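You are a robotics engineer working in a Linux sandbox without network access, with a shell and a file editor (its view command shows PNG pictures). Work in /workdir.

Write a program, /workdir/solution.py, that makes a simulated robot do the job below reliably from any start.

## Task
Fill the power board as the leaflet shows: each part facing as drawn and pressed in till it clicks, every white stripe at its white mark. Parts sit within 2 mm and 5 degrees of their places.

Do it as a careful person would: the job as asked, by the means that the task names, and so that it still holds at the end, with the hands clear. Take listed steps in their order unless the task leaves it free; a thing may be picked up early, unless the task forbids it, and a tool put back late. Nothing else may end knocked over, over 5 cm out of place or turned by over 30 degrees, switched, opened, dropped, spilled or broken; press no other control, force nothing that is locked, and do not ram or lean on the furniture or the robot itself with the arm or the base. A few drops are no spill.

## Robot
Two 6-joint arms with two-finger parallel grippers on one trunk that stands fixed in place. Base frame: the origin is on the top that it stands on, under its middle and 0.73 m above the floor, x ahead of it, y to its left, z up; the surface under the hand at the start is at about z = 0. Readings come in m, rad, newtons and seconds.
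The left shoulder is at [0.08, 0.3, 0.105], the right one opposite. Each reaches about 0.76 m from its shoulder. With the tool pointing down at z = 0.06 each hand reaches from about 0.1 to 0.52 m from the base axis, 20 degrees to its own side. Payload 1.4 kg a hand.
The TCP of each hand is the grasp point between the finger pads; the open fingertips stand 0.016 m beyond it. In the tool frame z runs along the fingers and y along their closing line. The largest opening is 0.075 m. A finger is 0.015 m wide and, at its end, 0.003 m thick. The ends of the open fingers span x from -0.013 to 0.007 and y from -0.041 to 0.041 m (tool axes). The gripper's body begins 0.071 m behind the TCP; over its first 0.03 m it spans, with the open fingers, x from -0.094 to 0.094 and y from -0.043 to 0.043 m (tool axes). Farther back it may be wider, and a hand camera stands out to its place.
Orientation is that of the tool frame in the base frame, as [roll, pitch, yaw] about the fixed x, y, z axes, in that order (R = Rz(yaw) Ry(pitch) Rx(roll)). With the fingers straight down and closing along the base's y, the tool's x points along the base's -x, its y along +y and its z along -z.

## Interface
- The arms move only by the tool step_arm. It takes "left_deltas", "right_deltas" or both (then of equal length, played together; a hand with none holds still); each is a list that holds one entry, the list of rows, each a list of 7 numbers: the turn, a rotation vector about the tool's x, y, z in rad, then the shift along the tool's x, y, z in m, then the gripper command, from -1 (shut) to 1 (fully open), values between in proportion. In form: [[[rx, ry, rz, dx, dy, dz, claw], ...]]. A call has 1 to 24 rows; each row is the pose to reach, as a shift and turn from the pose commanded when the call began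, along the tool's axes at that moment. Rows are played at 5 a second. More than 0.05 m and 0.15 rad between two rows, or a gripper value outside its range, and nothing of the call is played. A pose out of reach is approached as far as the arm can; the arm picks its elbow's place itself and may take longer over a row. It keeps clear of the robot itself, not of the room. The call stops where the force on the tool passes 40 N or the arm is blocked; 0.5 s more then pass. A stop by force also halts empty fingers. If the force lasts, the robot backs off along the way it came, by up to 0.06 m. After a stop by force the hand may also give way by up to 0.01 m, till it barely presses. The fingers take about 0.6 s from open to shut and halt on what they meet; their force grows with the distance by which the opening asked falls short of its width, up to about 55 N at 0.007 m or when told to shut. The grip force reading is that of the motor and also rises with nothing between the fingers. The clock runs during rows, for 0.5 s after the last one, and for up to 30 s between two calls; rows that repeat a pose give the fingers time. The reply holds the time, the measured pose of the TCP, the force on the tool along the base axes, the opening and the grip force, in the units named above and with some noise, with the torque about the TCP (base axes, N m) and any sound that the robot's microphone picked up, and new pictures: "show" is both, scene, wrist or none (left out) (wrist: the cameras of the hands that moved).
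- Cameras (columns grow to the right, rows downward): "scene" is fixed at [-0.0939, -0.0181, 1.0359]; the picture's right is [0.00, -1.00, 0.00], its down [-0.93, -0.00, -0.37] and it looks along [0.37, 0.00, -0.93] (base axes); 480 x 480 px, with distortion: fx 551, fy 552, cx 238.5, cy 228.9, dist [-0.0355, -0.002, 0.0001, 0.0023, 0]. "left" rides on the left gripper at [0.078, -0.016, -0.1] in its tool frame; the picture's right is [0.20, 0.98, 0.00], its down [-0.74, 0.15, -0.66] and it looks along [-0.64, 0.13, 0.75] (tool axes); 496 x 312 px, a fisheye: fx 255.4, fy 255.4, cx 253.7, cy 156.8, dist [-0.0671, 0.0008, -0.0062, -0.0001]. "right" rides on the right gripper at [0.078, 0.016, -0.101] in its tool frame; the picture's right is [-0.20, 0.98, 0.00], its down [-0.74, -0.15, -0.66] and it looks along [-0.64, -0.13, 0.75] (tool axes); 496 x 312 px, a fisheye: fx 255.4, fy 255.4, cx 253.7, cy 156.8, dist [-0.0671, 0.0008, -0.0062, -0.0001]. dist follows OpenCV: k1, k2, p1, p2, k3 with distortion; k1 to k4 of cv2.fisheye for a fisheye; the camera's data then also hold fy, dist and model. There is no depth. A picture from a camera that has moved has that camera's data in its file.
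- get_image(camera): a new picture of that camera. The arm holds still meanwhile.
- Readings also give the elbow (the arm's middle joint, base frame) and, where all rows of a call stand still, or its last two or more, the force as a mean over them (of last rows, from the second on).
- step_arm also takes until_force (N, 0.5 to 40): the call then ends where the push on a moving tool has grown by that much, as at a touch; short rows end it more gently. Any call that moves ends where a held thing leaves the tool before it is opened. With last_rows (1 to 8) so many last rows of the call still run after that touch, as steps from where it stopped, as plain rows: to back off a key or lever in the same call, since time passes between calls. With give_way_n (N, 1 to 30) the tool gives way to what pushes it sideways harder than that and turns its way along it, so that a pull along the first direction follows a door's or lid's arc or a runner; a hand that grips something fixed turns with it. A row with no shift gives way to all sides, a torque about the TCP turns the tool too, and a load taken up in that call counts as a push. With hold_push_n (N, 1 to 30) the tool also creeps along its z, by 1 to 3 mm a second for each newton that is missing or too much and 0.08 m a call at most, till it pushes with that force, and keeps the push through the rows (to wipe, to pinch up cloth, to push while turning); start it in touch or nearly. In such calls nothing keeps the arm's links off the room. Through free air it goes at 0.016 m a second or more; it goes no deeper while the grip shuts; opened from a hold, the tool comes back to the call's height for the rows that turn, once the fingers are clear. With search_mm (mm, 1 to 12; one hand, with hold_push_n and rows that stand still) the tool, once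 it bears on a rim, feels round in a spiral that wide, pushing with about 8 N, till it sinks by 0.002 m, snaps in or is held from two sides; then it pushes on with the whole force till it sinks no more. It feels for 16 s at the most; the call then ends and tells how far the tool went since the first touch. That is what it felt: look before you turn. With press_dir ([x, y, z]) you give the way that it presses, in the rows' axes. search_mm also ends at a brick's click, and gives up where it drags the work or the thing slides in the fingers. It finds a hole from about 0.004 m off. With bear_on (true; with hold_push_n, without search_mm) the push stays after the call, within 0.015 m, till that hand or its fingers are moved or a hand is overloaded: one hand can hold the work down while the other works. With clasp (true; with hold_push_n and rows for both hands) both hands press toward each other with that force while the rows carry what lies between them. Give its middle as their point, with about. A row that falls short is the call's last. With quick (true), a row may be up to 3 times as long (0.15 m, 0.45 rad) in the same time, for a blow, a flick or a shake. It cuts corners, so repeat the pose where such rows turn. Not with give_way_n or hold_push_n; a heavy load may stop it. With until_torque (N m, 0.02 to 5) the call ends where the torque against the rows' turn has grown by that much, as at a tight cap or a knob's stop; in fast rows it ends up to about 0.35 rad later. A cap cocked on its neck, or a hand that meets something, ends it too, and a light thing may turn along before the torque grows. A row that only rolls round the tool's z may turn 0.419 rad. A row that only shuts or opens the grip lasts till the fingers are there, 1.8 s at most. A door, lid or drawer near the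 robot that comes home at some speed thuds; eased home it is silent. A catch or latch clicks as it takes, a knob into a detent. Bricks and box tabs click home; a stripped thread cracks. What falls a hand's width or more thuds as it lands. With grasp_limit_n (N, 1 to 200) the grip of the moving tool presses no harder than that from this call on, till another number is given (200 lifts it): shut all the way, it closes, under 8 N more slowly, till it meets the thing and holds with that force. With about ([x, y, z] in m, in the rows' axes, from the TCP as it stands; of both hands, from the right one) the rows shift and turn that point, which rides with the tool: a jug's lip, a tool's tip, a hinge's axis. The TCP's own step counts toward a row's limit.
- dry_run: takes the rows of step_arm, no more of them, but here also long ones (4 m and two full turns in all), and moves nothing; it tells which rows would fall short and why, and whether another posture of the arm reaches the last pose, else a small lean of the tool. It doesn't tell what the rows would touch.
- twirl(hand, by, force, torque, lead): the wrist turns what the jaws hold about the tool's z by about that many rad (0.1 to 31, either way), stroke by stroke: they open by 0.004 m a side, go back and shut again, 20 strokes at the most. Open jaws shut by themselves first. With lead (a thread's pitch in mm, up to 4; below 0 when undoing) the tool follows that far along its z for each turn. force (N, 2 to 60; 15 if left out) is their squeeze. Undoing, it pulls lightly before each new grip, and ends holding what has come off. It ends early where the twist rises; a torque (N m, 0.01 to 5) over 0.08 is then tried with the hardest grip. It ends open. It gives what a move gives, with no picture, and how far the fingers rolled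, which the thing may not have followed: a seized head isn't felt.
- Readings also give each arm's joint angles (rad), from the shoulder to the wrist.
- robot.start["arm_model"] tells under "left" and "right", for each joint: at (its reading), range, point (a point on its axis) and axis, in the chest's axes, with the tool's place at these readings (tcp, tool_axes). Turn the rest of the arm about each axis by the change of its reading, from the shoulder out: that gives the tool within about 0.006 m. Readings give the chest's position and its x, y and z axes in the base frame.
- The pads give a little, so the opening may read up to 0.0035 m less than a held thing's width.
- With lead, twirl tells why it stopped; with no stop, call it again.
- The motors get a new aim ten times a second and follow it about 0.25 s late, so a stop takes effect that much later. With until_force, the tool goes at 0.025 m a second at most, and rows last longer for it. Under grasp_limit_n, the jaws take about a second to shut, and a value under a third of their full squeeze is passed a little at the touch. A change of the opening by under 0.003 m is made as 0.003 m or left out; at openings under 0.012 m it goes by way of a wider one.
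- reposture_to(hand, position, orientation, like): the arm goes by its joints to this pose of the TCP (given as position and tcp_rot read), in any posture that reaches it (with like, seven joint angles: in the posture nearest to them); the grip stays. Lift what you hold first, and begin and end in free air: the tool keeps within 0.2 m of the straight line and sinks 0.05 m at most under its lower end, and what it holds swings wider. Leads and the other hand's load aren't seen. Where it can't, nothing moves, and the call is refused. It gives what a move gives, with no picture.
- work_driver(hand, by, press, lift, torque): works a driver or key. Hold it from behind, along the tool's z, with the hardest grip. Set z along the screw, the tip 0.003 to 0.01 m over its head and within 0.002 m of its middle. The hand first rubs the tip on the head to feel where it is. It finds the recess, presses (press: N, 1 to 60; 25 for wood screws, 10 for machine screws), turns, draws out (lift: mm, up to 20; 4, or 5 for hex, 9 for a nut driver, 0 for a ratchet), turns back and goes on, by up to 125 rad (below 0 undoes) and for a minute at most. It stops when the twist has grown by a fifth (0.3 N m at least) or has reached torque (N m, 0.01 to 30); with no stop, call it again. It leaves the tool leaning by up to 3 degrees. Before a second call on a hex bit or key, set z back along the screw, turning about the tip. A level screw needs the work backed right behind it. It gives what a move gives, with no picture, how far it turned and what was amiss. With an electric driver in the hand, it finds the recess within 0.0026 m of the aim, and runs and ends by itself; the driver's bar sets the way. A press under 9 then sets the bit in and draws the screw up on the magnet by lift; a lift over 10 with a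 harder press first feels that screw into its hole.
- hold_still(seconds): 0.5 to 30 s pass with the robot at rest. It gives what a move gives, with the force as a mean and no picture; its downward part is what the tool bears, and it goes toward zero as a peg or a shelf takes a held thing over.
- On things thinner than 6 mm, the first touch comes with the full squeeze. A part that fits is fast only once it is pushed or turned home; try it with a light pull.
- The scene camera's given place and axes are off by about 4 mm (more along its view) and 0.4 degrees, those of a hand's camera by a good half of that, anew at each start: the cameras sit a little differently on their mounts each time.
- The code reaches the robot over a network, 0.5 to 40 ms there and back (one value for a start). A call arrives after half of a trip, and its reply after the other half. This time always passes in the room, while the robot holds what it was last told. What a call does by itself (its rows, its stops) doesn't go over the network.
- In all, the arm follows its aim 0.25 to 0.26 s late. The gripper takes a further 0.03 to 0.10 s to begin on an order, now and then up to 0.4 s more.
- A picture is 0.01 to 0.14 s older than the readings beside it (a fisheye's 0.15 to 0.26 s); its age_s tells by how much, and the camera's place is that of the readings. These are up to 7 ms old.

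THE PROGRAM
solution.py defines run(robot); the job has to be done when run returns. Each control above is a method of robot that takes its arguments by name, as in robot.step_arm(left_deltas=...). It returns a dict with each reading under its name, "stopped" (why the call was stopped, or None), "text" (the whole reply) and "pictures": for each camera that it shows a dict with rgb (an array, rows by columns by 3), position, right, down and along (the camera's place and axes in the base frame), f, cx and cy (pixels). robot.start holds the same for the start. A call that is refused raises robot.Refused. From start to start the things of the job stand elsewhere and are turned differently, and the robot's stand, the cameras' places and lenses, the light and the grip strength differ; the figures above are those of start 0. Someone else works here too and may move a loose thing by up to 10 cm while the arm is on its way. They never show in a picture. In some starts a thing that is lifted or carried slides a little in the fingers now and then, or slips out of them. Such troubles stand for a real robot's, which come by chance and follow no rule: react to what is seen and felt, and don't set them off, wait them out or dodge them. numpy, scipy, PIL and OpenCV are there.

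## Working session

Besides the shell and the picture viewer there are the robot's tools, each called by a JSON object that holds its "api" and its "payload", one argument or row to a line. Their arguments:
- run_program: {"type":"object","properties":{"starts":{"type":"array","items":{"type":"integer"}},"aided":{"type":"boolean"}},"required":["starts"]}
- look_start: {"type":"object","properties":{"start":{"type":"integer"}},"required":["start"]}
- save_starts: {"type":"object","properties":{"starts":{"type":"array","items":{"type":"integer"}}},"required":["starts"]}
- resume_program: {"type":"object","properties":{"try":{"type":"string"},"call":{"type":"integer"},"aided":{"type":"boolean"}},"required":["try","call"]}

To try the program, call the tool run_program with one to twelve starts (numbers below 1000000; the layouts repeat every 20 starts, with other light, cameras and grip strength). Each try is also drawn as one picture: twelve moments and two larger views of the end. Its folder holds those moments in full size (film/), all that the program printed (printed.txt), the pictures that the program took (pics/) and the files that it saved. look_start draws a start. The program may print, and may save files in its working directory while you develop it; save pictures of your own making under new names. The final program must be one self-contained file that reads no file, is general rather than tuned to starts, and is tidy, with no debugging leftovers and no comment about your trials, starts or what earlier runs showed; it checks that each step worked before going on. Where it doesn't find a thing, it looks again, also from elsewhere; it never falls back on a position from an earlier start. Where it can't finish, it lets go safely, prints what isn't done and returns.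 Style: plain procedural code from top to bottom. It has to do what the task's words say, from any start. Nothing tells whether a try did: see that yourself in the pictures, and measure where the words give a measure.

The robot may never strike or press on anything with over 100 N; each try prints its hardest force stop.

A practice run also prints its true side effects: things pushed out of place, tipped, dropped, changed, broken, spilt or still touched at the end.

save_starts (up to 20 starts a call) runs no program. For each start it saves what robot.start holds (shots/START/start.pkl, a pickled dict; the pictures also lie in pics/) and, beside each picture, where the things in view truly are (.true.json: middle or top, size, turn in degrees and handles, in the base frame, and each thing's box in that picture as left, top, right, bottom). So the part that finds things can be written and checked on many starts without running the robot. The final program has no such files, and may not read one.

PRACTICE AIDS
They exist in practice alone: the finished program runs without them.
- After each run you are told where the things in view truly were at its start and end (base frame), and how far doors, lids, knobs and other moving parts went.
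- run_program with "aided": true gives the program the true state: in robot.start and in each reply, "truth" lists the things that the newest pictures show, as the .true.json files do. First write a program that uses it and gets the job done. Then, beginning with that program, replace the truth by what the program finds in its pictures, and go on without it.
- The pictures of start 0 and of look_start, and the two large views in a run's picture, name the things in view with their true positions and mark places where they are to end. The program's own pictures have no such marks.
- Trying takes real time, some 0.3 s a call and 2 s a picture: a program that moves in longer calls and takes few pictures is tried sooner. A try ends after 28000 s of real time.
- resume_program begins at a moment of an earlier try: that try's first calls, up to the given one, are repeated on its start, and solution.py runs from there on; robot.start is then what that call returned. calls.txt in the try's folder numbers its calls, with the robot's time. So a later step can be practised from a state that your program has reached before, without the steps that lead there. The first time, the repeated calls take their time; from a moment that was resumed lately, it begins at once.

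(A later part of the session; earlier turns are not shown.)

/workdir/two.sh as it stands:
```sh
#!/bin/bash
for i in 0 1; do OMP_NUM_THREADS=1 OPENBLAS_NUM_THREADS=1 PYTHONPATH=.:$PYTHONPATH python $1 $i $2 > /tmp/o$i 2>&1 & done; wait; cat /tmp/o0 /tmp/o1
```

```bash
cd /workdir; cat src/50_grasps.py
```

```text
# ---------------------------------------------------------------- choosing grasps

# Where a part can be gripped: the closing axis, the part's width along it, and the middle and half size of the faces (mm).
GRIPS = {
    "fuse": [(0, 10.2, (0, 0, 5), (0, 10, 0)), (1, 38, (0, 0, 5), (3.5, 0, 3.5))],
    "relay": [(0, 16, (0, 0, 11), (0, 14.5, 11)), (1, 29, (0, 0, 11), (8, 0, 11))],
    "terminal block": [(0, 16, (0, 0, 10), (0, 16, 10)), (1, 32, (0, 0, 10), (8, 0, 10))],
    "choke": [(0, 12, (0, 0, 19), (0, 11, 12)), (1, 32, (0, 0, 1.5), (9, 0, 1.5)), (1, 29.2, (0, 0, 18.3), (5, 0, 0))],
    "transformer": [(0, 30, (0, 0, 20.5), (0, 11, 8)), (1, 42, (0, 0, 19), (8, 0, 19))],
    "control card": [(0, 11.6, (-5, 0, 29), (0, 16, 10)), (1, 32, (-7, 0, 29), (5, 0, 10)), (1, 54, (0, 0, 20), (0, 0, 20)),
                     (2, 40, (0, 0, 20), (0, 26, 0))],
    "rectifier": [(0, 20, (4, 0, 32), (0, 25, 8)), (1, 50, (4, 0, 20), (10, 0, 20))],
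    "capacitor": [(1, 35, (0, 0, 25), (0, 0, 24))],
}
PAD = np.array([-3, 0, 8]) * MM
# A fuse is held by its ends and set on its clips, this high over its place; the fingers don't fit any deeper.
THROAT = 0.0049


def depth_in_pad(points):
    """How far inside the outline of a finger's pad points of the tool's frame lie."""
    x, z = points[..., 0], points[..., 2]
    return np.minimum.reduce([0.016 - z, 0.006 - x, 0.87 * (x + 0.011) - 0.45 * (z - 0.016), z + 0.016, x + 0.02])


def hold_of(faces, T):
    """How firmly pads hold the faces with the tool at T (part's frame): the spread of the points that they surely cover."""
    points = inverse(T)[:, None, :3] @ np.concatenate([faces, np.ones(faces.shape[:-1] + (1,))], -1)[..., None]
    points = points[..., 0][..., [0, 1, 2]]
    weight = np.clip(depth_in_pad(points) / 0.004, 0, 1)
    total = weight.sum(1) + 1e-9
    middle = (weight[..., None] * points).sum(1) / total[:, None]
    spread = np.sqrt((weight * ((points - middle[:, None])[..., [0, 2]] ** 2).sum(-1)).sum(1) / total)
    return spread * np.minimum(np.sort(weight, 1)[:, -2], 1)


def pick_from(options, keep):
    return Record(**{key: value[keep] for key, value in vars(options).items()})


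def joined(sets):
    return Record(**{key: np.concatenate([vars(options)[key] for options in sets]) for key in vars(sets[0])})


def gripper_balls(hand, G, openings):
    """The gripper's balls for a stack of tool poses and openings."""
    shut, wide = hand_balls(hand, 0), hand_balls(hand, 1)
    balls = shut + np.asarray(openings)[:, None, None] * (wide - shut)
    return np.concatenate([balls[..., :3] @ np.swapaxes(G[:, :3, :3], 1, 2) + G[:, None, :3, 3], balls[..., 3:]], -1)


@cache
def grasps_of(kind):
    """Tool poses T in the part's frame at which it can be held, with the width, the faces and the firmness of each."""
    model, sets = model_of(kind), []
    for axis, width, middle, half in GRIPS[kind]:
        middle, half, closing = np.array(middle) * MM, np.array(half) * MM, np.eye(3)[axis]
        counts = np.where(half > 0, 7 if (half > 0).sum() == 2 else 49, 1)
        faces = middle + np.stack(grid(*[np.linspace(-h, h, n) for h, n in zip(half, counts)]), -1)
        spots = middle + np.stack(grid(*[np.linspace(-1, 1, 2 * int(h / 0.0055 + 0.5) + 1) * max(h - 0.002, 0) for h in half]), -1)
        tilt, flip, spot = grid(np.arange(36) * np.pi / 18, (1, -1), np.arange(len(spots)))
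        z = turns(axis, tilt) @ -(X if axis == 2 else Z)
        R = frame(z, np.cross(flip[:, None] * closing, z))
        T = pose(R, spots[spot] - R @ (PAD + 0.005 * Z * (kind == "fuse")))
        hold = hold_of(faces, T)
        balls = gripper_balls("left", T, np.full(len(T), width * MM + 0.003))
        keep = (hold > 0.002) & (block_distances(balls, thing_blocks(model, np.eye(4))).min(1) > 0)
        for spin in pose(turns(2, np.arange(12 if kind == "capacitor" else 1) * np.pi / 12)):
            sets.append(Record(T=spin @ T[keep], width=np.full(keep.sum(), width * MM), hold=hold[keep], cost=np.zeros(keep.sum()),
                               faces=np.broadcast_to(np.float32(carry(spin, faces)), (keep.sum(), 49, 3))))
    return joined(sets)


def likenesses(kind):
    """Poses, in a part's frame, in which it looks and works the same."""
    about = shift([0, 0, 0.005]) @ pose(turns(1, np.arange(36) * np.pi / 18)) @ shift([0, 0, -0.005]) if kind == "fuse" else np.eye(4)[None]
    return np.concatenate([about, about @ pose(turns(2, np.pi))]) if kind in ("fuse", "choke") else about


def posture_cost(q):
    """Grows as the joints near their limits or the elbow straightens."""
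    room = np.minimum(q - LIMITS[:, 0], LIMITS[:, 1] - q) - [0, 0, 0.25, 0, 0, 0]
    return (np.clip(1 - room / 0.25, 0, 3) ** 2).sum(-1)


def reachable(hand, G, back, margin=0.05):
    """Which tool poses the arm can take, and also that far back along the tool and that far up."""
    return np.all([within_limits(joints_for(hand, M), margin) for M in (G, G @ shift(-back * Z), shift(back * Z) @ G)], 0)


def arm_room(hand, q, blocks, opening=0.05):
    """The room to spare between the arm itself and the blocks, and between the hand and the robot."""
    return np.minimum(block_distances(arm_balls(hand, q)[:, 2:], blocks).min(1) - 0.012, self_room(hand, q, opening) - 0.002)


def weak_cost(hold):
    return np.clip(1 - hold / 0.0045, 0, 1) ** 2 * 8


def shunned(hand, thing, T):
    """A cost for tool poses, in the part's frame, that lie near those which have failed."""
    cost = np.zeros(len(T))
    for failed in (inverse(F) @ T for who, F in thing.failures if who == hand):
        cost += 8 * np.exp((np.trace(failed[:, :3, :3], axis1=1, axis2=2) - 3) / 0.25 - (failed[:, :3, 3] ** 2).sum(1) / 0.02 ** 2)
    return cost


def fittings(hand, thing, place, grasps, slack=0):
    """Those of the grasps with which the hand can press the part into its place, the best first. Slack eases the margins."""
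    sets, blocks, target = [], all_blocks(but=thing), place_pose(place)
    if thing.kind == "fuse":
        grasps, target = pick_from(grasps, grasps.width > 0.03), target @ shift(THROAT * Z)
    for same in likenesses(thing.kind):
        G = target @ same @ grasps.T
        options = pick_from(Record(**vars(grasps) | {"G": G, "same": np.broadcast_to(same, G.shape)}), G[:, 2, 2] < -np.cos(0.56 + 0.12 * slack))
        sets.append(pick_from(options, reachable(hand, options.G, 0.03 - 0.015 * slack, 0.06 - 0.04 * slack)))
    options = joined(sets)
    if len(options.G) == 0:
        return options
    q = joints_for(hand, options.G)
    room = block_distances(gripper_balls(hand, options.G, options.width + 0.005), blocks).min(1)
    under = carry(inverse(options.T), np.array([[0, 0, thing.model.high[2] / 2]]))[:, 0] - PAD
    lever = np.linalg.norm((options.G[:, :2, :3] @ under[..., None])[..., 0], axis=1)
    options.cost = options.cost + (np.arccos(-options.G[:, 2, 2].clip(-1, 1)) / 0.35) ** 2 + posture_cost(q) + weak_cost(options.hold) \
        + (lever / 0.005) ** 2 + 4 * np.clip(1 - room / 0.004, 0, 2) ** 2 + shunned(hand, thing, options.T)
    options = pick_from(options, (room > (-0.003 if thing.kind == "fuse" else 0.0005) - 0.003 * slack) & (arm_room(hand, q, blocks) > -0.006 * slack))
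    return pick_from(options, np.argsort(options.cost))


def pickings(hand, thing, P):
    """The grasps with which the hand can take up the part from the pose P, the best first."""
    grasps, blocks = grasps_of(thing.kind), all_blocks(but=thing)
    G = P @ grasps.T
    grasps = pick_from(grasps, (G[:, 2, 2] < -np.cos(0.85)) & (abs(G[:, 2, 1]) < (0.14 if thing.kind == "capacitor" else 0.5)))
    k, lean = grid(np.arange(len(grasps.T)), np.radians([0, -6, 6, -12, 12, -18, 18]))
    options = pick_from(grasps, k)
    options.lean, options.G = lean, P @ options.T @ shift(PAD) @ pose(turns(0, lean)) @ shift(-PAD)
    options = pick_from(options, reachable(hand, options.G, 0.03))
    if len(options.G) == 0:
        return options
    options.opening = np.minimum(options.width + 0.014, WIDEST)
    for _ in range(2):
        room = block_distances(gripper_balls(hand, options.G, options.opening)[:, :2 * len(FINGER_BALLS)], blocks).min(1)
        back = shift(-np.clip(0.0015 - room, 0, 0.01)[:, None] * Z)
        options.G, options.T = options.G @ back, options.T @ back
    options.hold = hold_of(options.faces, options.T @ shift(-abs(np.sin(options.lean) * options.width / 2)[:, None] * Z))
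    options = pick_from(options, options.hold > 0.0012)
    if len(options.G) == 0:
        return options
    q = joints_for(hand, options.G)
    sweep = [gripper_balls(hand, options.G @ shift(-back * Z), opening) for back, opening in ((0, options.width), (0, options.opening), (0.012, options.opening), (0.025, options.opening))]
    room = block_distances(np.concatenate(sweep, 1), blocks).min(1)
    spare = np.minimum(*[arm_room(hand, joints_for(hand, G), blocks, options.opening.max()) for G in (options.G, options.G @ shift(-0.025 * Z))])
    lever = np.linalg.norm((carry(options.G, PAD[None])[:, 0] - carry(P, thing.model.middle))[:, :2], axis=1)
    options.cost = (np.arccos(-options.G[:, 2, 2].clip(-1, 1)) / 0.6) ** 2 + (options.lean * options.width / 0.004) ** 2 + posture_cost(q) \
        + weak_cost(options.hold) + (lever / 0.015) ** 2 + 12 * np.clip(1 - spare / 0.015, 0, 1) ** 2 + shunned(hand, thing, options.T)
    options.approach = inverse(P) @ options.G
    options = pick_from(options, (room > 0.0005) & within_limits(q) & (spare > 0))
    return pick_from(options, np.argsort(options.cost))


def varied(options, count):
    """The best of the options that differ from one another."""
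    left, kept = np.arange(len(options.T)), []
    while len(left) and len(kept) < count:
        kept.append(left[0])
        D = inverse(options.T[left[0]]) @ options.T[left] @ shift(PAD)
        left = left[(np.trace(D[:, :3, :3], axis1=1, axis2=2) < 2.93) | (np.linalg.norm(D[:, :3, 3] - PAD, axis=1) > 0.003)]
    return pick_from(options, np.array(kept, int))


def room_between(giver, gives, takes):
    """The room between the two grippers while one takes the part from the other, for each pair of grasps."""
    a = [gripper_balls(giver, gives.T @ shift(-back * Z), gives.width + wider) for back, wider in ((0, 0), (0, 0.008))]
    b = [gripper_balls(OTHER[giver], takes.T @ shift(-back * Z), takes.width + wider) for back, wider in ((0, 0.012), (0, 0))]
    return np.array([np.minimum(ball_distance(a[0][i], b[0]), ball_distance(a[1][i], b[1])) for i in range(len(gives.T))])


def meeting(giver, thing, give, take, blocks):
    """The cost and the part's pose for handing it over with these two tool poses; None where the arms cannot meet."""
    taker, count = OTHER[giver], 12000
    R = Rotation.random(count, random_state=now.chance).as_matrix()
    R = R[((R @ give[:3, 2])[:, 2] < 0.1) & ((R @ take[:3, 2])[:, 2] < 0.1)]
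    P = pose(R, now.chance.uniform([0.17, -0.15, 0.11], [0.4, 0.15, 0.24], (len(R), 3)) - R @ thing.model.middle)
    cost = 15 * P[:, 2, 3] + 5 * abs(P[:, 0, 3] - 0.22)
    for hand, T in ((giver, give), (taker, take), (giver, give @ shift(-0.04 * Z)), (taker, take @ shift(-0.04 * Z))):
        q = joints_for(hand, P @ T)
        keep = within_limits(q, 0.1)
        P, cost = P[keep], (cost + posture_cost(q) / 2 + 0.2 * abs(q[:, 4] - np.pi / 2))[keep]
    for k in np.argsort(cost)[:40]:
        qa, qb = (joints_for(hand, P[k] @ T @ shift(np.array([0, -0.04])[:, None] * Z)) for hand, T in ((giver, give), (taker, take)))
        if min(clearance(giver, qa, blocks, arm_balls(taker, qb[0])).min(), clearance(taker, qb, blocks, arm_balls(giver, qa[0])).min()) > 0.018:
            return cost[k], P[k]
    return None


def pair_costs(room, slack=0):
    return np.where(room > 0.002 - 0.003 * slack, 6 * np.clip(1 - room / 0.008, 0, 2) ** 2, np.inf)


def best_pair(giver, thing, gives, takes, slack=0):
    """The cheapest way of handing the part over from one of the first grasps to one of the second; None where there is none."""
    gives, takes = varied(gives, 30), varied(takes, 50 if len(gives.T) > 1 else 200)
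    if len(gives.T) == 0 or len(takes.T) == 0:
        return None
    cost = gives.cost[:, None] + takes.cost + pair_costs(room_between(giver, gives, takes), slack)
    for _ in range(6):
        i, j = np.unravel_index(cost.argmin(), cost.shape)
        if np.isinf(cost[i, j]):
            break
        met = meeting(giver, thing, gives.T[i], takes.T[j], all_blocks(but=thing))
        if met:
            return Record(cost=cost[i, j] + met[0], grasp=pick_from(gives, i), take=pick_from(takes, j), P=met[1])
        cost[np.ix_(*[np.einsum("nij,ij->n", o.T[:, :3, :3], o.T[k, :3, :3]) > 2.8 for o, k in ((gives, i), (takes, j))])] = np.inf
    return None


def stopovers(hand, thing, takes):
    """Grasps from which the hand can give the part back to one of the other hand's grasps, the best first."""
    grasps, takes = grasps_of(thing.kind), varied(takes, 8)
    firm = np.flatnonzero(grasps.hold > 0.7 * np.median(grasps.hold))
    options = pick_from(grasps, now.chance.permutation(firm)[:300 if len(takes.T) else 0])
    if len(options.T):
        options.cost = weak_cost(options.hold) + shunned(hand, thing, options.T) \
            + (takes.cost[:, None] + pair_costs(room_between(OTHER[hand], takes, options))).min(0)
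    return pick_from(options, np.argsort(options.cost))


def way_on(hand, thing, place, grasps, slack=0):
    """The cheapest way to the place from one of this hand's grasps: straight, by the other hand, or there and back.
    None where there is none. A fuse is too small to be handed over."""
    if len(grasps.T) == 0:
        return None
    direct = fittings(hand, thing, place, grasps, slack)
    ways = [Record(cost=direct.cost[0], grasp=pick_from(direct, 0), take=None)] if len(direct.T) else []
    for fitter, toll, enough in ((OTHER[hand], 3, 8 + 8 * slack), (hand, 8, 16 + 8 * slack)):
        if thing.kind != "fuse" and all(way.cost > enough for way in ways):
            takes = fittings(fitter, thing, place, grasps_of(thing.kind))
            way = best_pair(hand, thing, grasps, stopovers(OTHER[hand], thing, takes) if fitter == hand else takes, slack)
            ways += [Record(**vars(way) | {"cost": way.cost + toll})] if way else []
    return min(ways, key=lambda way: way.cost, default=None)


def shove_ways(thing):
    """The shifts along the bench that a part has room for, each with a measure of how easy it is to take up afterwards."""
    P, blocks, ways = pose_of(thing), all_blocks(but=thing)[1:], []
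    axis = P[:3, {"fuse": 1, "capacitor": 2}.get(thing.kind, 0)]
    rolls = thing.kind in ("fuse", "capacitor") and abs(axis[2]) < 0.5
    headings = np.arctan2(axis[1], axis[0]) + (np.add(*grid((0, np.pi), (-0.25, 0, 0.25))) if rolls else np.arange(12) * np.pi / 6)
    for heading, length in zip(*grid(headings, (0.03, 0.055))):
        way = length * turn(heading * Z)[:, 0]
        points = carry(shift(np.linspace(0, 1, 7)[:, None] * way) @ P, thing.model.edge[::3])
        room = block_distances(np.insert(points, 3, 0, -1), blocks).min(1)
        if room.min() > min(room[0], 0) - 0.002:
            ease = sum(np.exp(-pickings(hand, thing, shift(way) @ P).cost / 4).sum() for hand in HANDS)
            ways.append((np.log(0.1 + ease) - 15 * length + now.chance.normal(0, 0.3), way))
    return ways


def on_tiptoe(spots):
    """Tool poses, leant and turned by chance, at which the shut fingertips rest on the spots."""
    roll, pitch, spin = now.chance.uniform([-0.7, -0.7, 0], [0.7, 0.7, 2 * np.pi], (len(spots), 3)).T
    R = turns(0, roll) @ turns(1, pitch) @ np.diag([-1, 1, -1]) @ turns(2, spin)
    tips = move_balls(pose(R), FINGER_BALLS[:3] * [1, 0, 1, 1])
    return pose(R, spots - tips[:, :, :3].mean(1) * [1, 1, 0] - (tips[..., 2] - tips[..., 3]).min(1)[:, None] * Z)


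def shove_starts(thing, way, on_top, count=600):
    """Tool poses at which the shut fingertips rest on top of the part, or stand low down and 4 mm behind it."""
    P, middle = pose_of(thing), middle_of(thing)
    G = on_tiptoe(np.tile(middle * [1, 1, 0], (count, 1)))
    if on_top:
        above = middle + 0.1 * Z
        return shift((above[2] - paints_along(thing.model, shift(-above) @ P, unit(np.stack(grid((-3, 0, 3), (-3, 0, 3), [-100]), -1)))[1].min()) * Z) @ G
    G = shift(max(middle[2] - 0.009, on_ground(middle[None])[0, 2] + 0.003) * Z) @ G
    for _ in range(10):
        room = block_distances(gripper_balls("left", G, np.zeros(count)), thing_blocks(thing, P)).min(1)
        G = shift(-np.maximum(0.004 - room, 0)[:, None] * unit(way)) @ G
    return G


def best_shove(thing):
    """How a hand can bring the part into the open: by a push from behind, or less surely by drawing it by its top. None where neither will do."""
    blocks, choices = all_blocks(but=thing), [(ease - 2.5 * on_top, way, on_top) for ease, way in shove_ways(thing) for on_top in (False, True)]
    for _, way, on_top in sorted(choices, key=lambda choice: -choice[0]):
        G = shove_starts(thing, way, on_top)
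        for hand in sorted(HANDS, key=lambda hand: -SIDE[hand] * middle_of(thing)[1]):
            cost = (np.arccos(-G[:, 2, 2]) / 0.3) ** 2
            for stage in (shift(0.025 * Z) @ G, G, shift(way / 2) @ G, shift(way) @ G):
                q, room = joints_for(hand, stage), block_distances(gripper_balls(hand, stage, np.zeros(len(G))), blocks).min(1)
                spare = np.where(within_limits(q), np.minimum(arm_room(hand, q, blocks, 0), room - 0.001), -1)
                cost = np.where(spare > 0, cost + posture_cost(q) / 3 + 3 * np.clip(1 - spare / 0.01, 0, 1), np.inf)
            if np.isfinite(cost.min()):
                return Record(hand=hand, G=G[cost.argmin()], way=way, on_top=on_top)
    return None


def pad_under(thing):
    """The pad in which the pins of an upright part stick; None where there is none."""
    P, pads = pose_of(thing), [pad for pad in now.things if pad.kind not in GRIPS]
    pads = [pad for pad in pads if (abs(carry(inverse(pose_of(pad)), P[:3, 3])) < pad.model.high + [0.01, 0.01, 0.004]).all()]
    return pads[0] if pads and P[2, 2] > 0.9 and thing.kind != "fuse" else None


def pinnings(hand, pad, thing):
    """Tool poses at which the shut fingertips hold the pad down while the other hand draws the part out of it, with the arm's balls there."""
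    P, half = pose_of(pad), pad.model.high[:2]
    spots, pulled = now.chance.uniform(0.015 - half, half - 0.015, (20000, 2)), carry(inverse(P), middle_of(thing))[:2]
    lever = np.maximum((half + pulled) / (half + spots), (half - pulled) / (half - spots)).max(1)
    G = on_tiptoe(carry(P, np.insert(spots, 2, pad.model.high[2], 1)))
    options = pick_from(Record(G=G, cost=10 * lever + (np.arccos(-G[:, 2, 2]) / 0.6) ** 2), np.flatnonzero(reachable(hand, G, 0.035) & (lever < 2.2))[:800])
    if len(options.G):
        down, up = joints_for(hand, options.G), joints_for(hand, shift(0.035 * Z) @ options.G)
        options.cost, options.balls = options.cost + posture_cost(down) / 2, np.concatenate([body_balls(hand, q, 0) for q in (down, up)], 1)
        options = pick_from(options, np.minimum(*[clearance(hand, q, all_blocks(but=pad), None, 0) for q in (down, up)]) > 0.003)
    return options


def pinning_costs(options, holder, G, width):
    """The cost of each of the pinnings while the other hand pulls from the tool pose G."""
    lifted = joints_for(holder, shift(np.array([0, 0.025, 0.05])[:, None] * Z) @ G)
    taken = np.concatenate([body_balls(holder, q, width) for q in lifted if np.isfinite(q).all()])
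    return np.where(ball_distance(options.balls, taken) > 0.03, options.cost, np.inf) if len(options.G) else np.array([np.inf])


def with_pinning(hand, thing, grasps):
    """The grasps; for a part that sticks in a pad, those which leave the other hand room to hold the pad down."""
    pad = pad_under(thing)
    if pad is None or len(grasps.T) == 0:
        return grasps
    options, grasps = pinnings(OTHER[hand], pad, thing), pick_from(grasps, now.chance.permutation(len(grasps.T))[:100])
    grasps.cost = grasps.cost / 2 + [pinning_costs(options, hand, G, width).min() for G, width in zip(grasps.G, grasps.width)]
    return pick_from(grasps, np.argsort(grasps.cost)[:np.isfinite(grasps.cost).sum()])
```

```bash
cd /workdir; cat src/15_sight.py; cat offl.py; cat fv.py; cat refits.py | head -60
```

```text
# ---------------------------------------------------------------- finding a part's pose in a picture

def prepare(view):
    """Adds to a view how well each pixel fits each paint, and the way its edges run."""
    log = np.log(cv2.GaussianBlur(view.rgb, (0, 0), 0.5) + 8)
    tone = np.stack([log[..., 0] - log[..., 1], log[..., 2] - log[..., 1], log[..., 1]], -1)
    few = tone[::3, ::3].reshape(-1, 3)
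    grey = few[(abs(few[:, :2]).max(1) < 0.22) & (few[:, 2] >= np.percentile(few[:, 2], 55))]
    view.tone = tone - np.float32(np.median(grey, 0) if len(grey) > 50 else [0, 0, 4.9])
    width, counts = np.float32([0.04, 0.04, 0.12]), (80, 80, 40)
    cells = np.ravel_multi_index(tuple(np.moveaxis((view.tone / width + (40, 40, 28)).astype(int), -1, 0)), counts, mode="clip")
    usual = ndimage.gaussian_filter(np.bincount(cells.ravel(), minlength=np.prod(counts)).reshape(counts) / cells.size / width.prod(), 0.8)
    view.usual, view.fits = np.log(usual + 0.03).astype(np.float32).ravel()[cells], {}
    smooth = cv2.GaussianBlur(log, (0, 0), 0.6)
    gx, gy = cv2.Sobel(smooth, cv2.CV_32F, 1, 0) / 8, cv2.Sobel(smooth, cv2.CV_32F, 0, 1) / 8
    xx, yy, xy = (gx * gx).sum(-1), (gy * gy).sum(-1), (gx * gy).sum(-1)
    view.busy = 4 * cv2.GaussianBlur((xx + yy) / (xx + yy + 0.005), (0, 0), 2)
    view.grain = cv2.GaussianBlur(np.stack([yy - xx, -2 * xy], -1) / (xx + yy + 0.005)[..., None], (0, 0), 0.7)


@cache
def looks_of(paint):
    """The share, mean and spread of each tone that a paint can take: plain, in deep shade, under glare, or in the green of the board."""
    mean, spread = np.reshape(PAINTS[paint], (2, 3))
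    light = np.exp(2.2 * (mean[2] + np.r_[mean[0], 0, mean[1]]))
    looks = [(1, mean, spread), (0.15, mean * [1.25, 1.4, 1] - [0, 0, 0.5], spread), (0.1, mean * [0.9, 0.8, 1] - [0, 0, 1], spread)]
    for white in (0.12, 0.35, 0.9, 2):
        red, green, blue = np.log(light + white) / 2.2
        washed = white / (light[1] + white)
        looks.append((0.08, (red - green, blue - green, green), spread * (1 - washed) + np.array([0.07, 0.05, 0.17]) * washed))
    if np.hypot(*mean[:2]) > 0.5:
        looks.append((0.2, mean - [0.33, 0.3, 0], np.clip(spread, 0.13, [0.17, 0.25, 0.3])))
    return looks + [(0.2, (-0.17, -0.05, -0.55), (0.08, 0.04, 0.25))] * (paint == "metal")


def paint_fit(view, paint):
    """The log odds, for each pixel, that it shows this paint."""
    if paint not in view.fits:
        odds = [np.float32(np.log(share / 15.75 / np.prod(spread))) - (view.tone - np.float32(mean)) ** 2 @ (0.5 / np.float32(spread) ** 2)
                for share, mean, spread in looks_of(paint)]
        view.fits[paint] = np.clip(np.max(odds, 0) - view.usual, -2, 3)
    return view.fits[paint]


def in_sight(view, points):
    """The pixels of points in the camera's frame, and whether nothing known stands before them."""
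    pixels = project(view.lens, points)
    return pixels, sample(view.depth, pixels, cv2.INTER_NEAREST) > np.sqrt((points * points).sum(-1)) - 0.002


def likeness(view, model, poses, stride=1):
    """How well the picture shows the part at each of the poses, by colours and by edges, and how much of it is in sight."""
    M = (inverse(view.camera) @ poses).astype(np.float32)
    side = ((inverse(M)[:, :3, 3] - model.middle) @ SIGHT_LINES.T).argmax(1)
    used = np.flatnonzero(model.skin_shown[np.unique(side)].any(0))[::stride]
    pixels, seen = in_sight(view, carry(M, model.skin[used].astype(np.float32)))
    area, colours = model.skin_shown[:, used][side], 0
    for paint in np.unique(model.paint[used]):
        own = model.paint[used] == paint
        colours += (sample(paint_fit(view, list(PAINTS)[paint]), pixels[:, own]) * area[:, own] * seen[:, own]).sum(1)
    colours, share = colours / area.sum(1).mean(), (area * seen).sum(1) / area.sum(1)
    used = np.flatnonzero(model.edge_shown[np.unique(side)].any(0))[::stride]
    pixels, seen = in_sight(view, carry(M, model.edge[used].astype(np.float32)))
    way = unit(project(view.lens, carry(M, (model.edge + model.along * MM)[used].astype(np.float32))) - pixels)
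    grain, length = sample(view.grain, pixels), model.edge_shown[:, used][side]
    edges = grain[..., 0] * (way[..., 0] ** 2 - way[..., 1] ** 2) + grain[..., 1] * 2 * way[..., 0] * way[..., 1]
    return colours / 3 + (edges * length * seen).sum(1) / length.sum(1), share


def marking_matches(view, model, P):
    """For each of the part's markings that would show at the pose P: how well it stands out there (0 to 1), and how much that counts."""
    M = inverse(view.camera) @ P
    corners = project(view.lens, carry(M, model.corners)).clip(0, 500)
    pixels = np.stack(np.meshgrid(*[np.arange(low - 2, high + 3) for low, high in zip(corners.min(0), corners.max(0))]), -1)
    paint, ranges = (values.reshape(pixels.shape[:2]) for values in paints_along(model, M, rays(view.lens, pixels).reshape(-1, 3)))
    seen = ndimage.binary_erosion((paint >= 0) & (sample(view.depth, pixels, cv2.INTER_NEAREST) > ranges - 0.002), iterations=2)
    tone, ground = sample(view.tone, pixels), model.paints[0]
    for mark in set(model.paints) - {ground}:
        mask = ndimage.gaussian_filter((paint == mark) * 1.0, 1.3)
        near = seen & ndimage.binary_dilation(paint == mark, iterations=5) & ~ndimage.binary_dilation((paint != mark) & (paint != ground) & (paint >= 0))
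        if near.sum() > 10:
            contrast = np.subtract(*[list(PAINTS.values())[k][:3] for k in (mark, ground)])
            telling = contrast * [1, 1, 0.1]
            wanted, found = (values - values.mean() for values in (mask[near], tone[near] @ telling / (contrast @ telling)))
            size, overlap = wanted @ wanted + 1e-6, max(wanted @ found, 0)
            yield min(overlap / size, 1) * overlap / np.sqrt(size * (found @ found) + 1e-9), size ** 2 / (size ** 2 + 100)


def marking_score(view, model, P):
    """The log odds that the part's markings stand out from its ground colour where the pose P puts them; zero where none would show."""
    return sum(4.5 * np.tanh((match - 0.5) / 0.3) * weight for match, weight in marking_matches(view, model, P))


def pin_score(view, model, P):
    """The log odds that thin bright lines show where the pose P puts the part's pins."""
    M, scores = inverse(view.camera) @ P, []
    eye = inverse(M)[:3, 3]
    for points in model.pins:
        pixels, seen = in_sight(view, carry(M, points))
        if seen.all() and not hidden(model, points + 0.002 * unit(eye - points), eye).any():
            along = pixels[-1] - pixels[0]
            profile = sample(view.tone, pixels[:, None] + np.arange(-4.5, 4.6, 0.5)[:, None] * unit(along[::-1] * [1, -1]))[..., 2].mean(0)
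            ridge = (profile[5:-5] - np.maximum(profile[:-10], profile[10:])).max()
            scores.append(np.clip((ridge - 0.055) / 0.04, -0.5, 1) * min(np.linalg.norm(along) / 2.5, 1))
    return 1.5 * np.mean(scores) if scores else 0


def tab_scores(view, P):
    """For each turn of a capacitor about its axis, in steps of 10 degrees: the log odds that its white tab bridges the dark rim of its top there."""
    M, (angle, radius) = inverse(view.camera) @ P, grid(np.arange(72) * np.pi / 36, np.arange(12, 15.1, 0.5) * MM)
    pixels, seen = in_sight(view, carry(M, 0.0502 * Z - radius[:, None] * turns(2, angle)[:, :, 0]))
    grey, seen = sample(view.tone, pixels)[:, 2].reshape(72, -1), seen.reshape(72, -1)[:, :4].all(1) * 1.0
    bridged = grey[:, 2:].min(1) - 0.7 * grey[:, :3].mean(1)
    shares, sums = ([np.mean([np.roll(values, k) for k in steps], 0) for steps in (range(-3, 4), range(6, 10), range(-9, -5))] for values in (seen, seen * bridged))
    tab, before, after = np.divide(sums, np.add(shares, 1e-9))
    beside = np.where(shares[1] * shares[2] > 0, np.maximum(before, after), before + after)
    weight = shares[0] * np.minimum(shares[1] + shares[2], 1) * seen.mean() * (unit(inverse(M)[:3, 3] - 0.05 * Z)[2] > 0.25)
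    return (np.clip((tab - beside - 0.15) / 0.035, -3.5, 7) * weight)[::2]


def nudges(v):
    return pose(Rotation.from_rotvec(v[:, :3]).as_matrix(), v[:, 3:])


def best_near(views, model, start, spread, rounds=5, count=120, pull=0.004):
    """The pose round the start (covariance along the part's axes) that the pictures show best, by drawing and narrowing."""
    trust, mean, scatter = np.linalg.inv(spread), np.zeros(6), spread
    for _ in range(rounds):
        v = mean + now.chance.normal(size=(count, 6)) @ np.linalg.cholesky(scatter).T
        v[0] = mean
        scores = sum(likeness(view, model, start @ nudges(v), 2)[0] for view in views) / len(views) - pull * ((v @ trust) * v).sum(1)
        best = v[np.argsort(-scores)[:count // 10]]
        mean, scatter = best.mean(0), 0.8 * np.cov(best.T) + 0.12 * scatter
    return start @ nudge(mean)


def edge_misses(view, model, M, reach):
    """For the part's edges: how far (pixels) the picture's edges lie from them, how that depends on the pose, and how clear they are."""
    shown = showing_edges(model, inverse(M)[:3, 3])
    points, along = model.edge[shown], model.along[shown]
    pixels, seen = in_sight(view, carry(M, points))
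    by_point = pixel_jacobian(view.lens, carry(M, points)) @ M[:3, :3]
    across = unit((by_point @ along[..., None])[..., 0])[:, ::-1] * [1, -1]
    steps = np.arange(-reach - 1, reach + 1.1, 0.5)
    spots = pixels[:, None, None] + steps[:, None, None] * across[:, None, None] + np.array([-1, 0, 1])[:, None] * (across[:, ::-1] * [1, -1])[:, None, None]
    strip = sample(view.rgb, spots, cv2.INTER_CUBIC).mean(2)
    slope = np.linalg.norm(strip[:, 2:] - strip[:, :-2], axis=-1) / (strip.mean((1, 2))[:, None] + 30)
    tops = (slope[:, 1:-1] >= slope[:, 2:]) & (slope[:, 1:-1] > slope[:, :-2])
    k, n = (tops * np.sqrt(slope[:, 1:-1]) * np.exp(-(steps[2:-2] / reach) ** 2)).argmax(1) + 1, np.arange(len(points))
    miss = steps[k + 1] + 0.5 * np.clip(peak(slope[n, k - 1], slope[n, k], slope[n, k + 1]), -1, 1)
    clear = tops[n, k - 1] * np.clip(slope[n, k] / 0.15 - 0.2, 0, 1) * seen
    return miss, np.einsum("na,nai->ni", across, by_point @ motion_jacobian(points)), clear


def fit_edges(views, model, expected, spread, fitted):
    """Sharpens a fitted pose by the part's edges in the pictures, with a pull toward the expected pose."""
    trust = np.linalg.inv(spread)
    for reach in (3, 3, 2, 2, 1.5):
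        miss, J, clear = map(np.concatenate, zip(*[edge_misses(view, model, inverse(view.camera) @ fitted, reach) for view in views]))
        step = np.zeros(6)
        for _ in range(3):
            weight = clear / (1 + ((miss - J @ step) / (0.45 * reach)) ** 2) ** 2 / 0.8 ** 2
            step = np.linalg.solve(J.T * weight @ J + trust, J.T * weight @ miss + trust @ gap(fitted, expected))
        fitted = fitted @ nudge(step)
    return fitted
# offline helpers: rebuild logged views
from dev import *
def stream(path):
    with open(path,'rb') as f:
        while f.peek(1):
            try: yield pickle.load(f)
            except EOFError: return
def revive(d,but=None):
    v=Record(hand=d['hand'],lens=d['lens'],marks=d['marks'],rgb=d['rgb'].astype(np.float32),camera=d['camera'],balls=d['balls'],truth=d['truth'],board=d['board'],things=d['things'],tag=d['tag'])
    v.grey=v.rgb[...,:2].mean(-1); prepare(v); return v
def occlude(v,P,model):
    c=carry(P,model.middle)
    blocks=[b for k,Q,h,p in v.things if np.linalg.norm(carry(Q,model_of(k).middle)-c)>.012 for b in thing_blocks(Record(kind=k),Q)]
    v.depth=depth_image(v,v.balls,blocks)
def true_flip(v,kind,P):
    """index of the flip of P that agrees with the truth, or None"""
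    m=model_of(kind); c=carry(P,m.middle); T=[t for t in v.truth if KIND.get(t['name'])==kind]
    if not T: return None
    t=min(T,key=lambda t:np.linalg.norm(t['centre']-c))
    if np.linalg.norm(t['centre']-c)>.015: return None
    Q=P@flips_of(kind)
    yaw=np.degrees(np.arctan2(-Q[:,1,1],-Q[:,0,1])); tilt=np.degrees(np.arccos(Q[:,2,2].clip(-1,1)))
    e=abs((yaw-t['yaw']+180)%360-180)*np.hypot(Q[:,0,1],Q[:,1,1])+abs(tilt-t['tilt'])*2
    if t['centre'][2]<.024 and abs(t['tilt']-90)<3: e=e+30*(Q[:,2,0]<0)
    o=np.argsort(e)
    return o[0] if e[o[0]]<25 and e[o[1]]-e[o[0]]>20 else None
def survey(run):
    """views of a logged survey, and the true things"""
    V=[]
    for vd in stream(f"runs/{run.replace('_','_start')}/views.pkl"):
        if not any(w in vd['tag'] for w in('find_board','learn_arm','run','sweep','search')): break
        V.append(vd)
    set_errors(V[-1]['errors']); now.things=[]; now.chance=np.random.default_rng(0); now.unseen=[]; now.lost=[]
    T={}
    for vd in V:
        for t in vd['truth']: T[t['name'],tuple(np.round(t['centre'],2))]=t
    B=true_board(list(T.values())); truth=[]
    for t in T.values():
        if t['name'] in KIND and all(np.linalg.norm(np.subtract(t['centre'],o['centre']))>.01 for o in truth): truth.append(t)
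    truth=[Record(kind=KIND[t['name']],t=t,P=board_pose()@inverse(B)@true_pose(t),c=carry(board_pose()@inverse(B),np.array(t['centre']))) for t in truth]
    views=[]
    for vd in V[1:]:
        v=revive(vd); v.camera=board_pose()@inverse(vd['board'])@vd['camera']; v.raw=vd; views.append(v)
    return views,truth
RUNS='017_0 017_4 017_5 017_6 017_7 017_10 018_21 018_22 018_23 018_28 018_29 018_31 018_32 018_33 018_35 018_36 018_38 018_39 019_0 019_21 019_26 019_27 019_4 019_48 019_5 019_50 020_1 020_2 020_3 020_9 020_12 020_15 020_16 020_18'.split()
# python fv.py RUN_START [full] i j-k ...  : crops of logged fits;  vN = whole view N
from lib import *
import pickle,sys,show,glob
def loads(path,keep=None):
    out=[]
    with open(path,'rb') as f:
        while f.peek(1):
            d=pickle.load(f); out.append(d if keep is None or len(out) in keep else None)
            if keep is not None and len(out)>max(keep): break
    return out
def crop(v,f,size=300,full=False,dots=True):
    m=model_of(f['kind']); C=inverse(v['camera'])
    px=project(v['lens'],carry(C@f['P'],m.corners)); c=(px.min(0)+px.max(0))/2; h=max(np.ptp(px,axis=0).max()/2*1.5,30)
    if full: h=110
    k=size/(2*h); M=np.array([[-k,0,k*(c[0]+h)],[0,-k,k*(c[1]+h)]])
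    im=cv2.warpAffine(v['rgb'],M,(size,size),flags=cv2.INTER_CUBIC); im=(255*(im/255)**.75).astype(np.uint8)
    sh=showing_edges(m,inverse(C@f['P'])[:3,3])
    for q in project(v['lens'],carry(C@f['P'],m.edge[sh]))@M[:,:2].T+M[:,2]:
        if dots: cv2.circle(im,np.round(q).clip(-9,999).astype(int),1,(255,0,255),-1)
    return im
if __name__=='__main__':
    ims=[]; full=False; dots=True; size=240
    for a in sys.argv[1:]:
        if a=='full': full=True; size=400
        elif a=='big': size=400
        elif a=='bare': dots=not dots
        elif '_' in a: d='runs/'+a.replace('_','_start'); F=loads(d+'/fits.pkl')
        elif a[0]=='v': ims.append(loads(d+'/views.pkl',[int(a[1:])])[-1]['rgb'][::-1,::-1]); size=400
        else:
            I=[i for i in (range(int(a.split('-')[0]),int(a.split('-')[1])+1) if '-' in a else [int(a)]) if i<len(F)]; V=loads(d+'/views.pkl',[F[i]['n'] for i in I])
            for i in I:
                im=crop(V[F[i]['n']],F[i],size,full,dots); cv2.putText(im,f"{i} {F[i]['tag'][-14:]} {F[i]['score']:.2f}",(2,12),0,.42,(255,255,0)); ims.append(im)
    show.sheet(ims,3 if size>300 else 5,'a')
# two.sh refits.py TAG : refit logged fits of a run from perturbed starts -> /tmp/rf_TAG_i.pkl ; python refits.py show TAG...
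from offl import *
import sys,glob,collections
if sys.argv[1]=='show':
    for tag in sys.argv[2:]:
        R=[r for i in (0,1) for r in pickle.load(open(f'/tmp/rf_{tag}_{i}.pkl','rb'))]; G=collections.defaultdict(list)
        for r in R: G[r['kind'][:4],r['where']].append(r)
        print('==',tag)
        for k in sorted(G):
            g=G[k]; e=np.array([r['err'] for r in g])*1000; s=np.array([r['score'] for r in g]); z=np.array([r['null'] for r in g])
            print(*k,len(g),f"err {np.median(e):.1f}/{np.percentile(e,90):.1f} score {np.percentile(s,5):.2f}/{np.median(s):.2f} null {np.median(z):.2f}/{np.percentile(z,95):.2f}",*[f"{r['run']}#{r['i']}:{r['err']*1000:.0f}" for r in g if r['err']>.005][:5])
    sys.exit()
out=[]
for d in sorted(glob.glob('runs/019_start*'))[int(sys.argv[1])::2]:
    F=loads(d+'/fits.pkl'); by=collections.defaultdict(list)
    for i,f in enumerate(F):
        if 'spread' in f: by[f['n']].append((i,f))
    T={}
    for vd in stream(d+'/views.pkl'): T.update({t['name']:t for t in vd['truth']})
    B=true_board(list(T.values())); last=-9
    for n,vd in enumerate(stream(d+'/views.pkl')):
        if n not in by: continue
        if 'offset_from' in vd['tag']:
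            if n-last<4: continue
            last=n
        v=revive(vd)
        for i,f in by[n]:
            m=model_of(f['kind']); now.chance=np.random.default_rng(i); c=carry(f['P'],m.middle)
            ts=[t for t in vd['truth'] if KIND.get(t['name'])==f['kind']]
            if not ts: continue
            tc=min((carry(vd['board']@inverse(B),np.array(t['centre'])) for t in ts),key=lambda x:np.linalg.norm(x-c))
            if np.linalg.norm(tc-carry(f['start'],m.middle))>.012: continue
            occlude(v,f['start'],m); S=f['spread']
            start=f['start']@nudge(np.linalg.cholesky(S)@now.chance.normal(size=6)*.7)
            def go(start):
                near,far=best_near([v],m,start,1.5*S,pull=.012),best_near([v],m,start,9*S,6); w=np.diff(joint_likeness([v],m,np.array([near,far])))[0]>.12
                P=fit_edges([v],m,start,S*(9 if w else 1),far if w else near); return joint_likeness([v],m,P[None])[0],P
            s,P=go(start); a=now.chance.uniform(0,6.3); z=go(shift([.7*m.size*np.cos(a),.7*m.size*np.sin(a),0])@start)[0]
            out.append(dict(run=d.split('start')[1],i=i,kind=f['kind'],where='loose' if 'check' in f['tag'] or 'top' in f['tag'] else 'held' if 'hold_look' in f['tag'] else 'taker',err=np.linalg.norm(carry(P,m.middle)-tc),score=s,null=z,P=P,n=n,d=d,tag=f['tag'],e=tc-carry(P,m.middle)))
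pickle.dump(out,open(f'/tmp/rf_{sys.argv[2]}_{sys.argv[1]}.pkl','wb'))
```

```bash
cd /workdir; cat dev.py; cat drv.py; cat ed.py; du -sh runs; df -h /workdir | tail -1
```

```text
from lib import *
import lib,pickle,time,os,inspect,traceback,resource
np.set_printoptions(precision=4,suppress=True,linewidth=200)
LIVE='runs' in os.getcwd() or 'x_start' in os.getcwd()
TRACE=open('trace.txt','w') if LIVE else None
def trace(*a):
    if TRACE: print(*[str(x).replace(', ',',') for x in a],file=TRACE,flush=True)
def mm(v,d=1): return (np.asarray(v)*1000).round(d).tolist() if d else (np.asarray(v)*1000).round().astype(int).tolist()
def deg(v): return np.degrees(v).round(1).tolist()
def dump(name,d):
    if LIVE:
        with open(name,'ab') as f: pickle.dump(d,f)
def loads(path):
    out=[]
    with open(path,'rb') as f:
        while f.peek(1): out.append(pickle.load(f))
    return out
def said(r): return [l for l in r['text'].split('\n') if l and not l.startswith(('t:','left_','right_','chest','left joints','right joints'))]
KIND={'striped capacitor':'capacitor','board relay':'relay','ring choke':'choke','finned rectifier':'rectifier','board transformer':'transformer','terminal block':'terminal block','cartridge fuse':'fuse','control card':'control card','pink parts pad':'pink pad','grey parts pad':'grey pad'}
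def true_pose(t):
    k=KIND[t['name']]; m=model_of(k)
    R=turn(np.radians(t['yaw'])*Z)@turn(np.radians(t['tilt'])*X)@turn((0 if k=='capacitor' else np.pi/2)*Z)
    if k=='fuse': R=turn(np.radians(t['yaw']+90)*Z)
    if 'pad' in k: return pose(R,[*t['centre'][:2],0])
    return pose(R,np.array(t['centre'])-R@m.middle)
def true_board(T):
    tr={x['name']:x for x in T}
    c=np.array(tr['gas nozzle']['centre'])-[.01,.4,0] if 'gas nozzle' in tr else np.array(tr['fan housing']['centre'])-[.01,-.405,0]
    return shift([c[0],c[1],BOARD_TOP])
def true_things(T,B=None):
    B=true_board(T) if B is None else B
    return [new_thing(KIND[t['name']],board_pose()@inverse(B)@true_pose(t)) for t in T if t['name'] in KIND]
def off(thing,place,P=None):
    P=pose_of(thing) if P is None else P
    g=min((gap(place_pose(place)@s,P) for s in likenesses(thing.kind)),key=lambda g:np.linalg.norm(g[:3]))
    return f"t{deg(g[:3])} s{mm(P[:3,3]-place_pose(place)[:3,3])}"
def wrap(name):
    def deco(f):
        old=getattr(lib,name); new=lambda *a,**k: f(old,*a,**k); setattr(lib,name,new); globals()[name]=new
    return deco
STATE=Record(truth=[],pic=-1,log=[],pecks=0,known={},limit=1e9)
class Overtime(Exception): pass
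def callers(n=2): return '/'.join([f.function for f in inspect.stack(0)[2:] if f.function not in('<lambda>','_','deco','<listcomp>','<genexpr>')][:n])
@wrap('play')
def _(old,aims,opening=None,**o):
    try: t='slip'; t=old(aims,opening,**o); return t
    finally:
        r=now.reading
        trace('   ',r['t'],callers(2),t or '',said(r) or '',*[f"{h[0]} p{mm(true_tool(h)[:3,3])} e{mm(now.aim[h]-read_joints(h),0)} f{r[h+'_ft_force']} w{r[h+'_width']*1000:.1f}" for h in aims])
def compact(v):
    return dict(rgb=v.rgb.astype(np.uint8),lens=v.lens,camera=v.camera,hand=v.hand,marks=v.marks,board=board_pose(),balls=v.balls,t=now.reading['t'],q=getattr(v,'q',None),
                tool=tool_in(v,v.hand) if v.hand!='scene' else None,truth=STATE.truth,errors=now.errors,things=[(t.kind,pose_in(v,t),t.hand,t.place) for t in now.things])
@wrap('look')
def _(old,name):
    if name in HANDS and not now.strained[name] and abs(now.aim[name]-read_joints(name)).max()>0.035: lib.play({name:[now.aim[name]]*3}); STATE.waits=getattr(STATE,'waits',0)+1
    r=now.robot.get_image(camera=name); STATE.truth=r.get('truth',[]); STATE.known.update({(t['name'],tuple(np.round(t['centre'],2))):t for t in STATE.truth}); v=make_view(name,r['pictures'][name]); STATE.pic+=1; v.n=STATE.pic
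    dump('views.pkl',compact(v)|dict(tag=callers(2))); trace(f'  view#{v.n} {name} m{v.marks}',callers(2),*(['SNAP'] if 'snap' in r.get('text','') else [])); return v
FITS=[0]
def truth_near(view,thing,P):
    c=carry(P,thing.model.middle); T=[t for t in STATE.truth if KIND.get(t['name'])==thing.kind]
    if not T or not hasattr(STATE,'B'): return ''
    t=min(T,key=lambda t:np.linalg.norm(t['centre']-c)); return f"true{mm(carry(board_pose()@inverse(STATE.B),np.array(t['centre']))-c,0)}y{t['yaw']:.0f}t{t['tilt']:.0f}"
@wrap('refit')
def _(old,views,thing,spread,flip=False):
    view=views[0]; start=pose_in(view,thing); score,P=old(views,thing,spread,flip); tag=callers(2)
    dump('fits.pkl',dict(n=getattr(view,'n',-1),n2=getattr(views[-1],'n',-1),kind=thing.kind,start=start,P=P,score=score,tag=tag,spread=spread))
    g=gap(start,P); o=np.sort(thing.odds); second=(thing.odds.round(2).tolist() if len(o)==4 else np.round([thing.odds[3:34].max(),thing.odds[36:].max()],2).tolist() if len(o)>4 else '') if flip else ''
    trace(f"  fit#{FITS[0]} {thing.kind[:5]} s{score:.2f} t{deg(g[:3])} d{mm(carry(P,thing.model.middle)-carry(start,thing.model.middle))}",second,truth_near(view,thing,P)); FITS[0]+=1
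    return score,P
def say_miss(hand,G): g=gap(true_tool(hand),G); return f"{deg(g[:3])}{mm(g[3:])}"
@wrap('settle')
def _(old,hand,G,*a,**k):
    m=say_miss(hand,G); r=old(hand,G,*a,**k); trace('  settle',m,'->',say_miss(hand,G)); return r
def step(name,letter):
    @wrap(name)
    def _(old,hand,*a):
        trace(name.upper(),hand,a[0].kind if a else '',now.reading['t']); STATE.pecks=0; r='slip'
        try: r=old(hand,*a); return r
        finally:
            STATE.log.append(letter+hand[0]+{True:'',False:'!',None:'?','slip':'SLIP'}[r]+(str(STATE.pecks) if STATE.pecks else '')); trace('=>',STATE.log[-1])
for n,l in (('pick','P'),('hand_over','H'),('insert','I'),('put_down','D'),('shove','G')): step(n,l)
@wrap('pull_out')
def _(old,hand,pad): trace('PULL'); r=old(hand,pad); STATE.log.append('pull'+'!'*(not r)); return r
@wrap('peck')
def _(old,*a): STATE.pecks+=1; return old(*a)
@wrap('best_aim')
def _(old,*a): r=old(*a); trace(' aim',mm(r)); return r
@wrap('offset_from')
def _(old,place,view): r=old(place,view); trace(' landed' if 'seek' in callers(1) else ' pressed',mm(r),'tilt',mm(gap(place_pose(place),pose_in(view,now.held[view.hand]))[:2],0)); return r
@wrap('watch')
def _(old,hand,thing):
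    t=time.process_time(); r=old(hand,thing); c=(true_tool(hand)@camera_mount(hand))[:3,3]-middle_of(thing); o=(true_tool(thing.hand)@camera_mount(thing.hand))[:3,3]-middle_of(thing)
    trace(' watch',r,mm(c,0),'angle',deg(np.arccos(unit(c)@unit(o))),f'cpu{time.process_time()-t:.1f}')
    if not r: STATE.log.append('nowatch')
    return r
def judge(thing):
    T=[t for t in STATE.known.values() if KIND.get(t['name'])==thing.kind]; P=pose_of(thing); F=board_pose()@inverse(STATE.B)
    if not T: return 9,9
    t=min(T,key=lambda t:np.linalg.norm(carry(F,np.array(t['centre']))-middle_of(thing))); d=np.linalg.norm((carry(F,np.array(t['centre']))-middle_of(thing))[:3 if thing.kind in GRIPS else 2]); Q=F@true_pose(t); k=thing.kind
    S=likenesses(k) if k in GRIPS else pose(turns(2,np.array([0,np.pi])))
    return d,abs(min(np.linalg.norm(gap(Q@s,P)[:3]) for s in S) if k not in('fuse','capacitor') else np.arccos(min(abs(P[:3,1]@Q[:3,1]),1)) if k=='fuse' else np.arccos(P[2,2].clip(-1,1))-np.radians(t['tilt']))
@wrap('examine')
def _(old,thing):
    trace('EXAMINE',thing.kind,now.reading['t'],mm(middle_of(thing),0)); STATE.known={}; old(thing); d,a=judge(thing)
    s=f"E{thing.clearness or 0:.1f}"+(f"({d*1000:.0f}/{np.degrees(a):.0f})" if (d>.005 or a>.12) and d<1 else ''); STATE.log.append(s); trace('=>',s,mm(middle_of(thing),0),thing.odds[:4].round(1))
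    dump('fits.pkl',dict(n=STATE.pic,kind=thing.kind,start=pose_of(thing),P=pose_of(thing),score=thing.clearness or 0,tag='examine')); trace(f'  fit#{FITS[0]} examine'); FITS[0]+=1
@wrap('search')
def _(old,*a,**k):
    trace('SEARCH',a,now.reading['t']); STATE.known={}; before=list(now.things); old(*a,**k); new=[t for t in now.things if not any(t is b for b in before)]
    s=f"S{a[0]}+{len(new)}"+''.join(f"({t.kind[:3]}{d*1000:.0f}/{np.degrees(an):.0f})" for t in new for d,an in [judge(t)] if d>.012)+''.join('-'+k[:3] for k in CUES if missing(k)); STATE.log.append(s); trace('=>',s)
@wrap('press_on_top')
def _(old,*a): STATE.log.append('top'); trace(' TOP'); return old(*a)
@wrap('push')
def _(old,hand,point,force,twist=0):
    c=now.clicks; r=old(hand,point,force,twist)
    if now.clicks>c: STATE.log.append(f'{force:.0f}N'+'t'*(twist!=0))
    if r: STATE.log.append('blk')
    return r
@wrap('lose')
def _(old,thing): trace('LOSE',thing.kind); STATE.log.append('lose-'+thing.kind[:3]); old(thing)
@wrap('way_on')
def _(old,hand,thing,place,grasps,slack=0):
    w=old(hand,thing,place,grasps,slack); trace(' way',hand,len(grasps.T),w and f"{w.cost:.1f} {'direct' if w.take is None else 'over' if hasattr(w.take,'same') else 'twice'} w{w.grasp.width*1000:.0f} hold{w.grasp.hold*1000:.1f}"+(f" take w{w.take.width*1000:.0f} hold{w.take.hold*1000:.1f}" if w.take else '')); return w
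@wrap('fill')
def _(old,place):
    trace('FILL',place,PLACES[place][0]); STATE.log=[]; t=now.reading['t']; r=False
    try: r=old(place); return r
    finally: print(place,PLACES[place][0][:3],*STATE.log,f"{now.reading['t']-t:.0f}s",'' if r else 'FAILED',flush=True)
@wrap('next_step')
def _(old,place):
    if now.reading['t']>STATE.limit: raise Overtime
    try: return old(place)
    except InterruptedError: raise
    except Exception: print(traceback.format_exc()[-500:]); raise
def verdict():
    """true state of each place, from the truth that goes with pictures of the board"""
    STATE.known={}; look('scene'); T=list(STATE.known.values()); out=[]
    for i,(k,p) in enumerate(PLACES):
        want=STATE.B[:2,3]+np.array(p[:2])*MM+[.001*(k=='rectifier')-.005*(k=='control card'),0]; C=[t for t in T if KIND.get(t['name'])==k]
        if not C: out.append(f'{i}unseen'); continue
        t=min(C,key=lambda t:np.linalg.norm(t['centre'][:2]-want)); d=np.linalg.norm(t['centre'][:2]-want); a=(t['yaw']+90+180)%360-180
        if k in('fuse','choke'): a=(a+90)%180-90
        dz=t['centre'][2]-[.029,.029,.029,.029,.028,.034,.037,.044,.038,.043,.043,.043][i]
        if d>.0022 or abs(a)>3 or abs(dz)>.0012 or (k!='fuse' and t['tilt']>2): out.append(f"{i}{k[:3]}:d{d*1000:.0f}z{dz*1000:.0f}a{a:.0f}t{t['tilt']:.0f}")
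    print('VERDICT',*out or ['ALL OK'])
def usage(): print(f"t{now.reading['t']:.0f} cpu{time.process_time():.0f} mem{resource.getrusage(0).ru_maxrss//1024}")
import sys; sys.path.insert(0,'/workdir')
from dev import *
def run(robot):
  try:
    begin(robot); STATE.B=true_board(robot.start['truth'])
    print(get_ready(),*STATE.log,now.reading['t'])
    for place in range(12):
        if now.reading['t']>1900: break
        STATE.limit=now.reading['t']+400
        try: ok=fill(place)
        except Overtime: ok=False
        for h in HANDS:
            if now.held[h]: put_down(h)
    clear_away(); verdict()
  except Exception: print(traceback.format_exc()[-900:])
  usage()
def sub(f,a,b,n=None):
    f=__import__('glob').glob('/workdir/src/'+f+'*')[0] if f[0].isdigit() else '/workdir/'+f
    s=open(f).read(); assert a in s,(f,a); assert n is not None or s.count(a)==1,('many',f,a); open(f,'w').write(s.replace(a,b))
def swap(f,name,new):
    import re
    f=__import__('glob').glob('/workdir/src/'+f+'*')[0]; s=open(f).read()
    m=re.search(r'^(@cache\n)?def '+name+r'\(.*?(?=\n\n\n|\Z)',s,re.S|re.M); assert m,name
    tail=s[m.end():]; new=new.strip('\n')
    open(f,'w').write(s[:m.start()]+new+(tail if new and tail else '\n' if new else tail.lstrip('\n')))
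7.8G	runs
/dev/vda        252G   11G   71G  13% /
```

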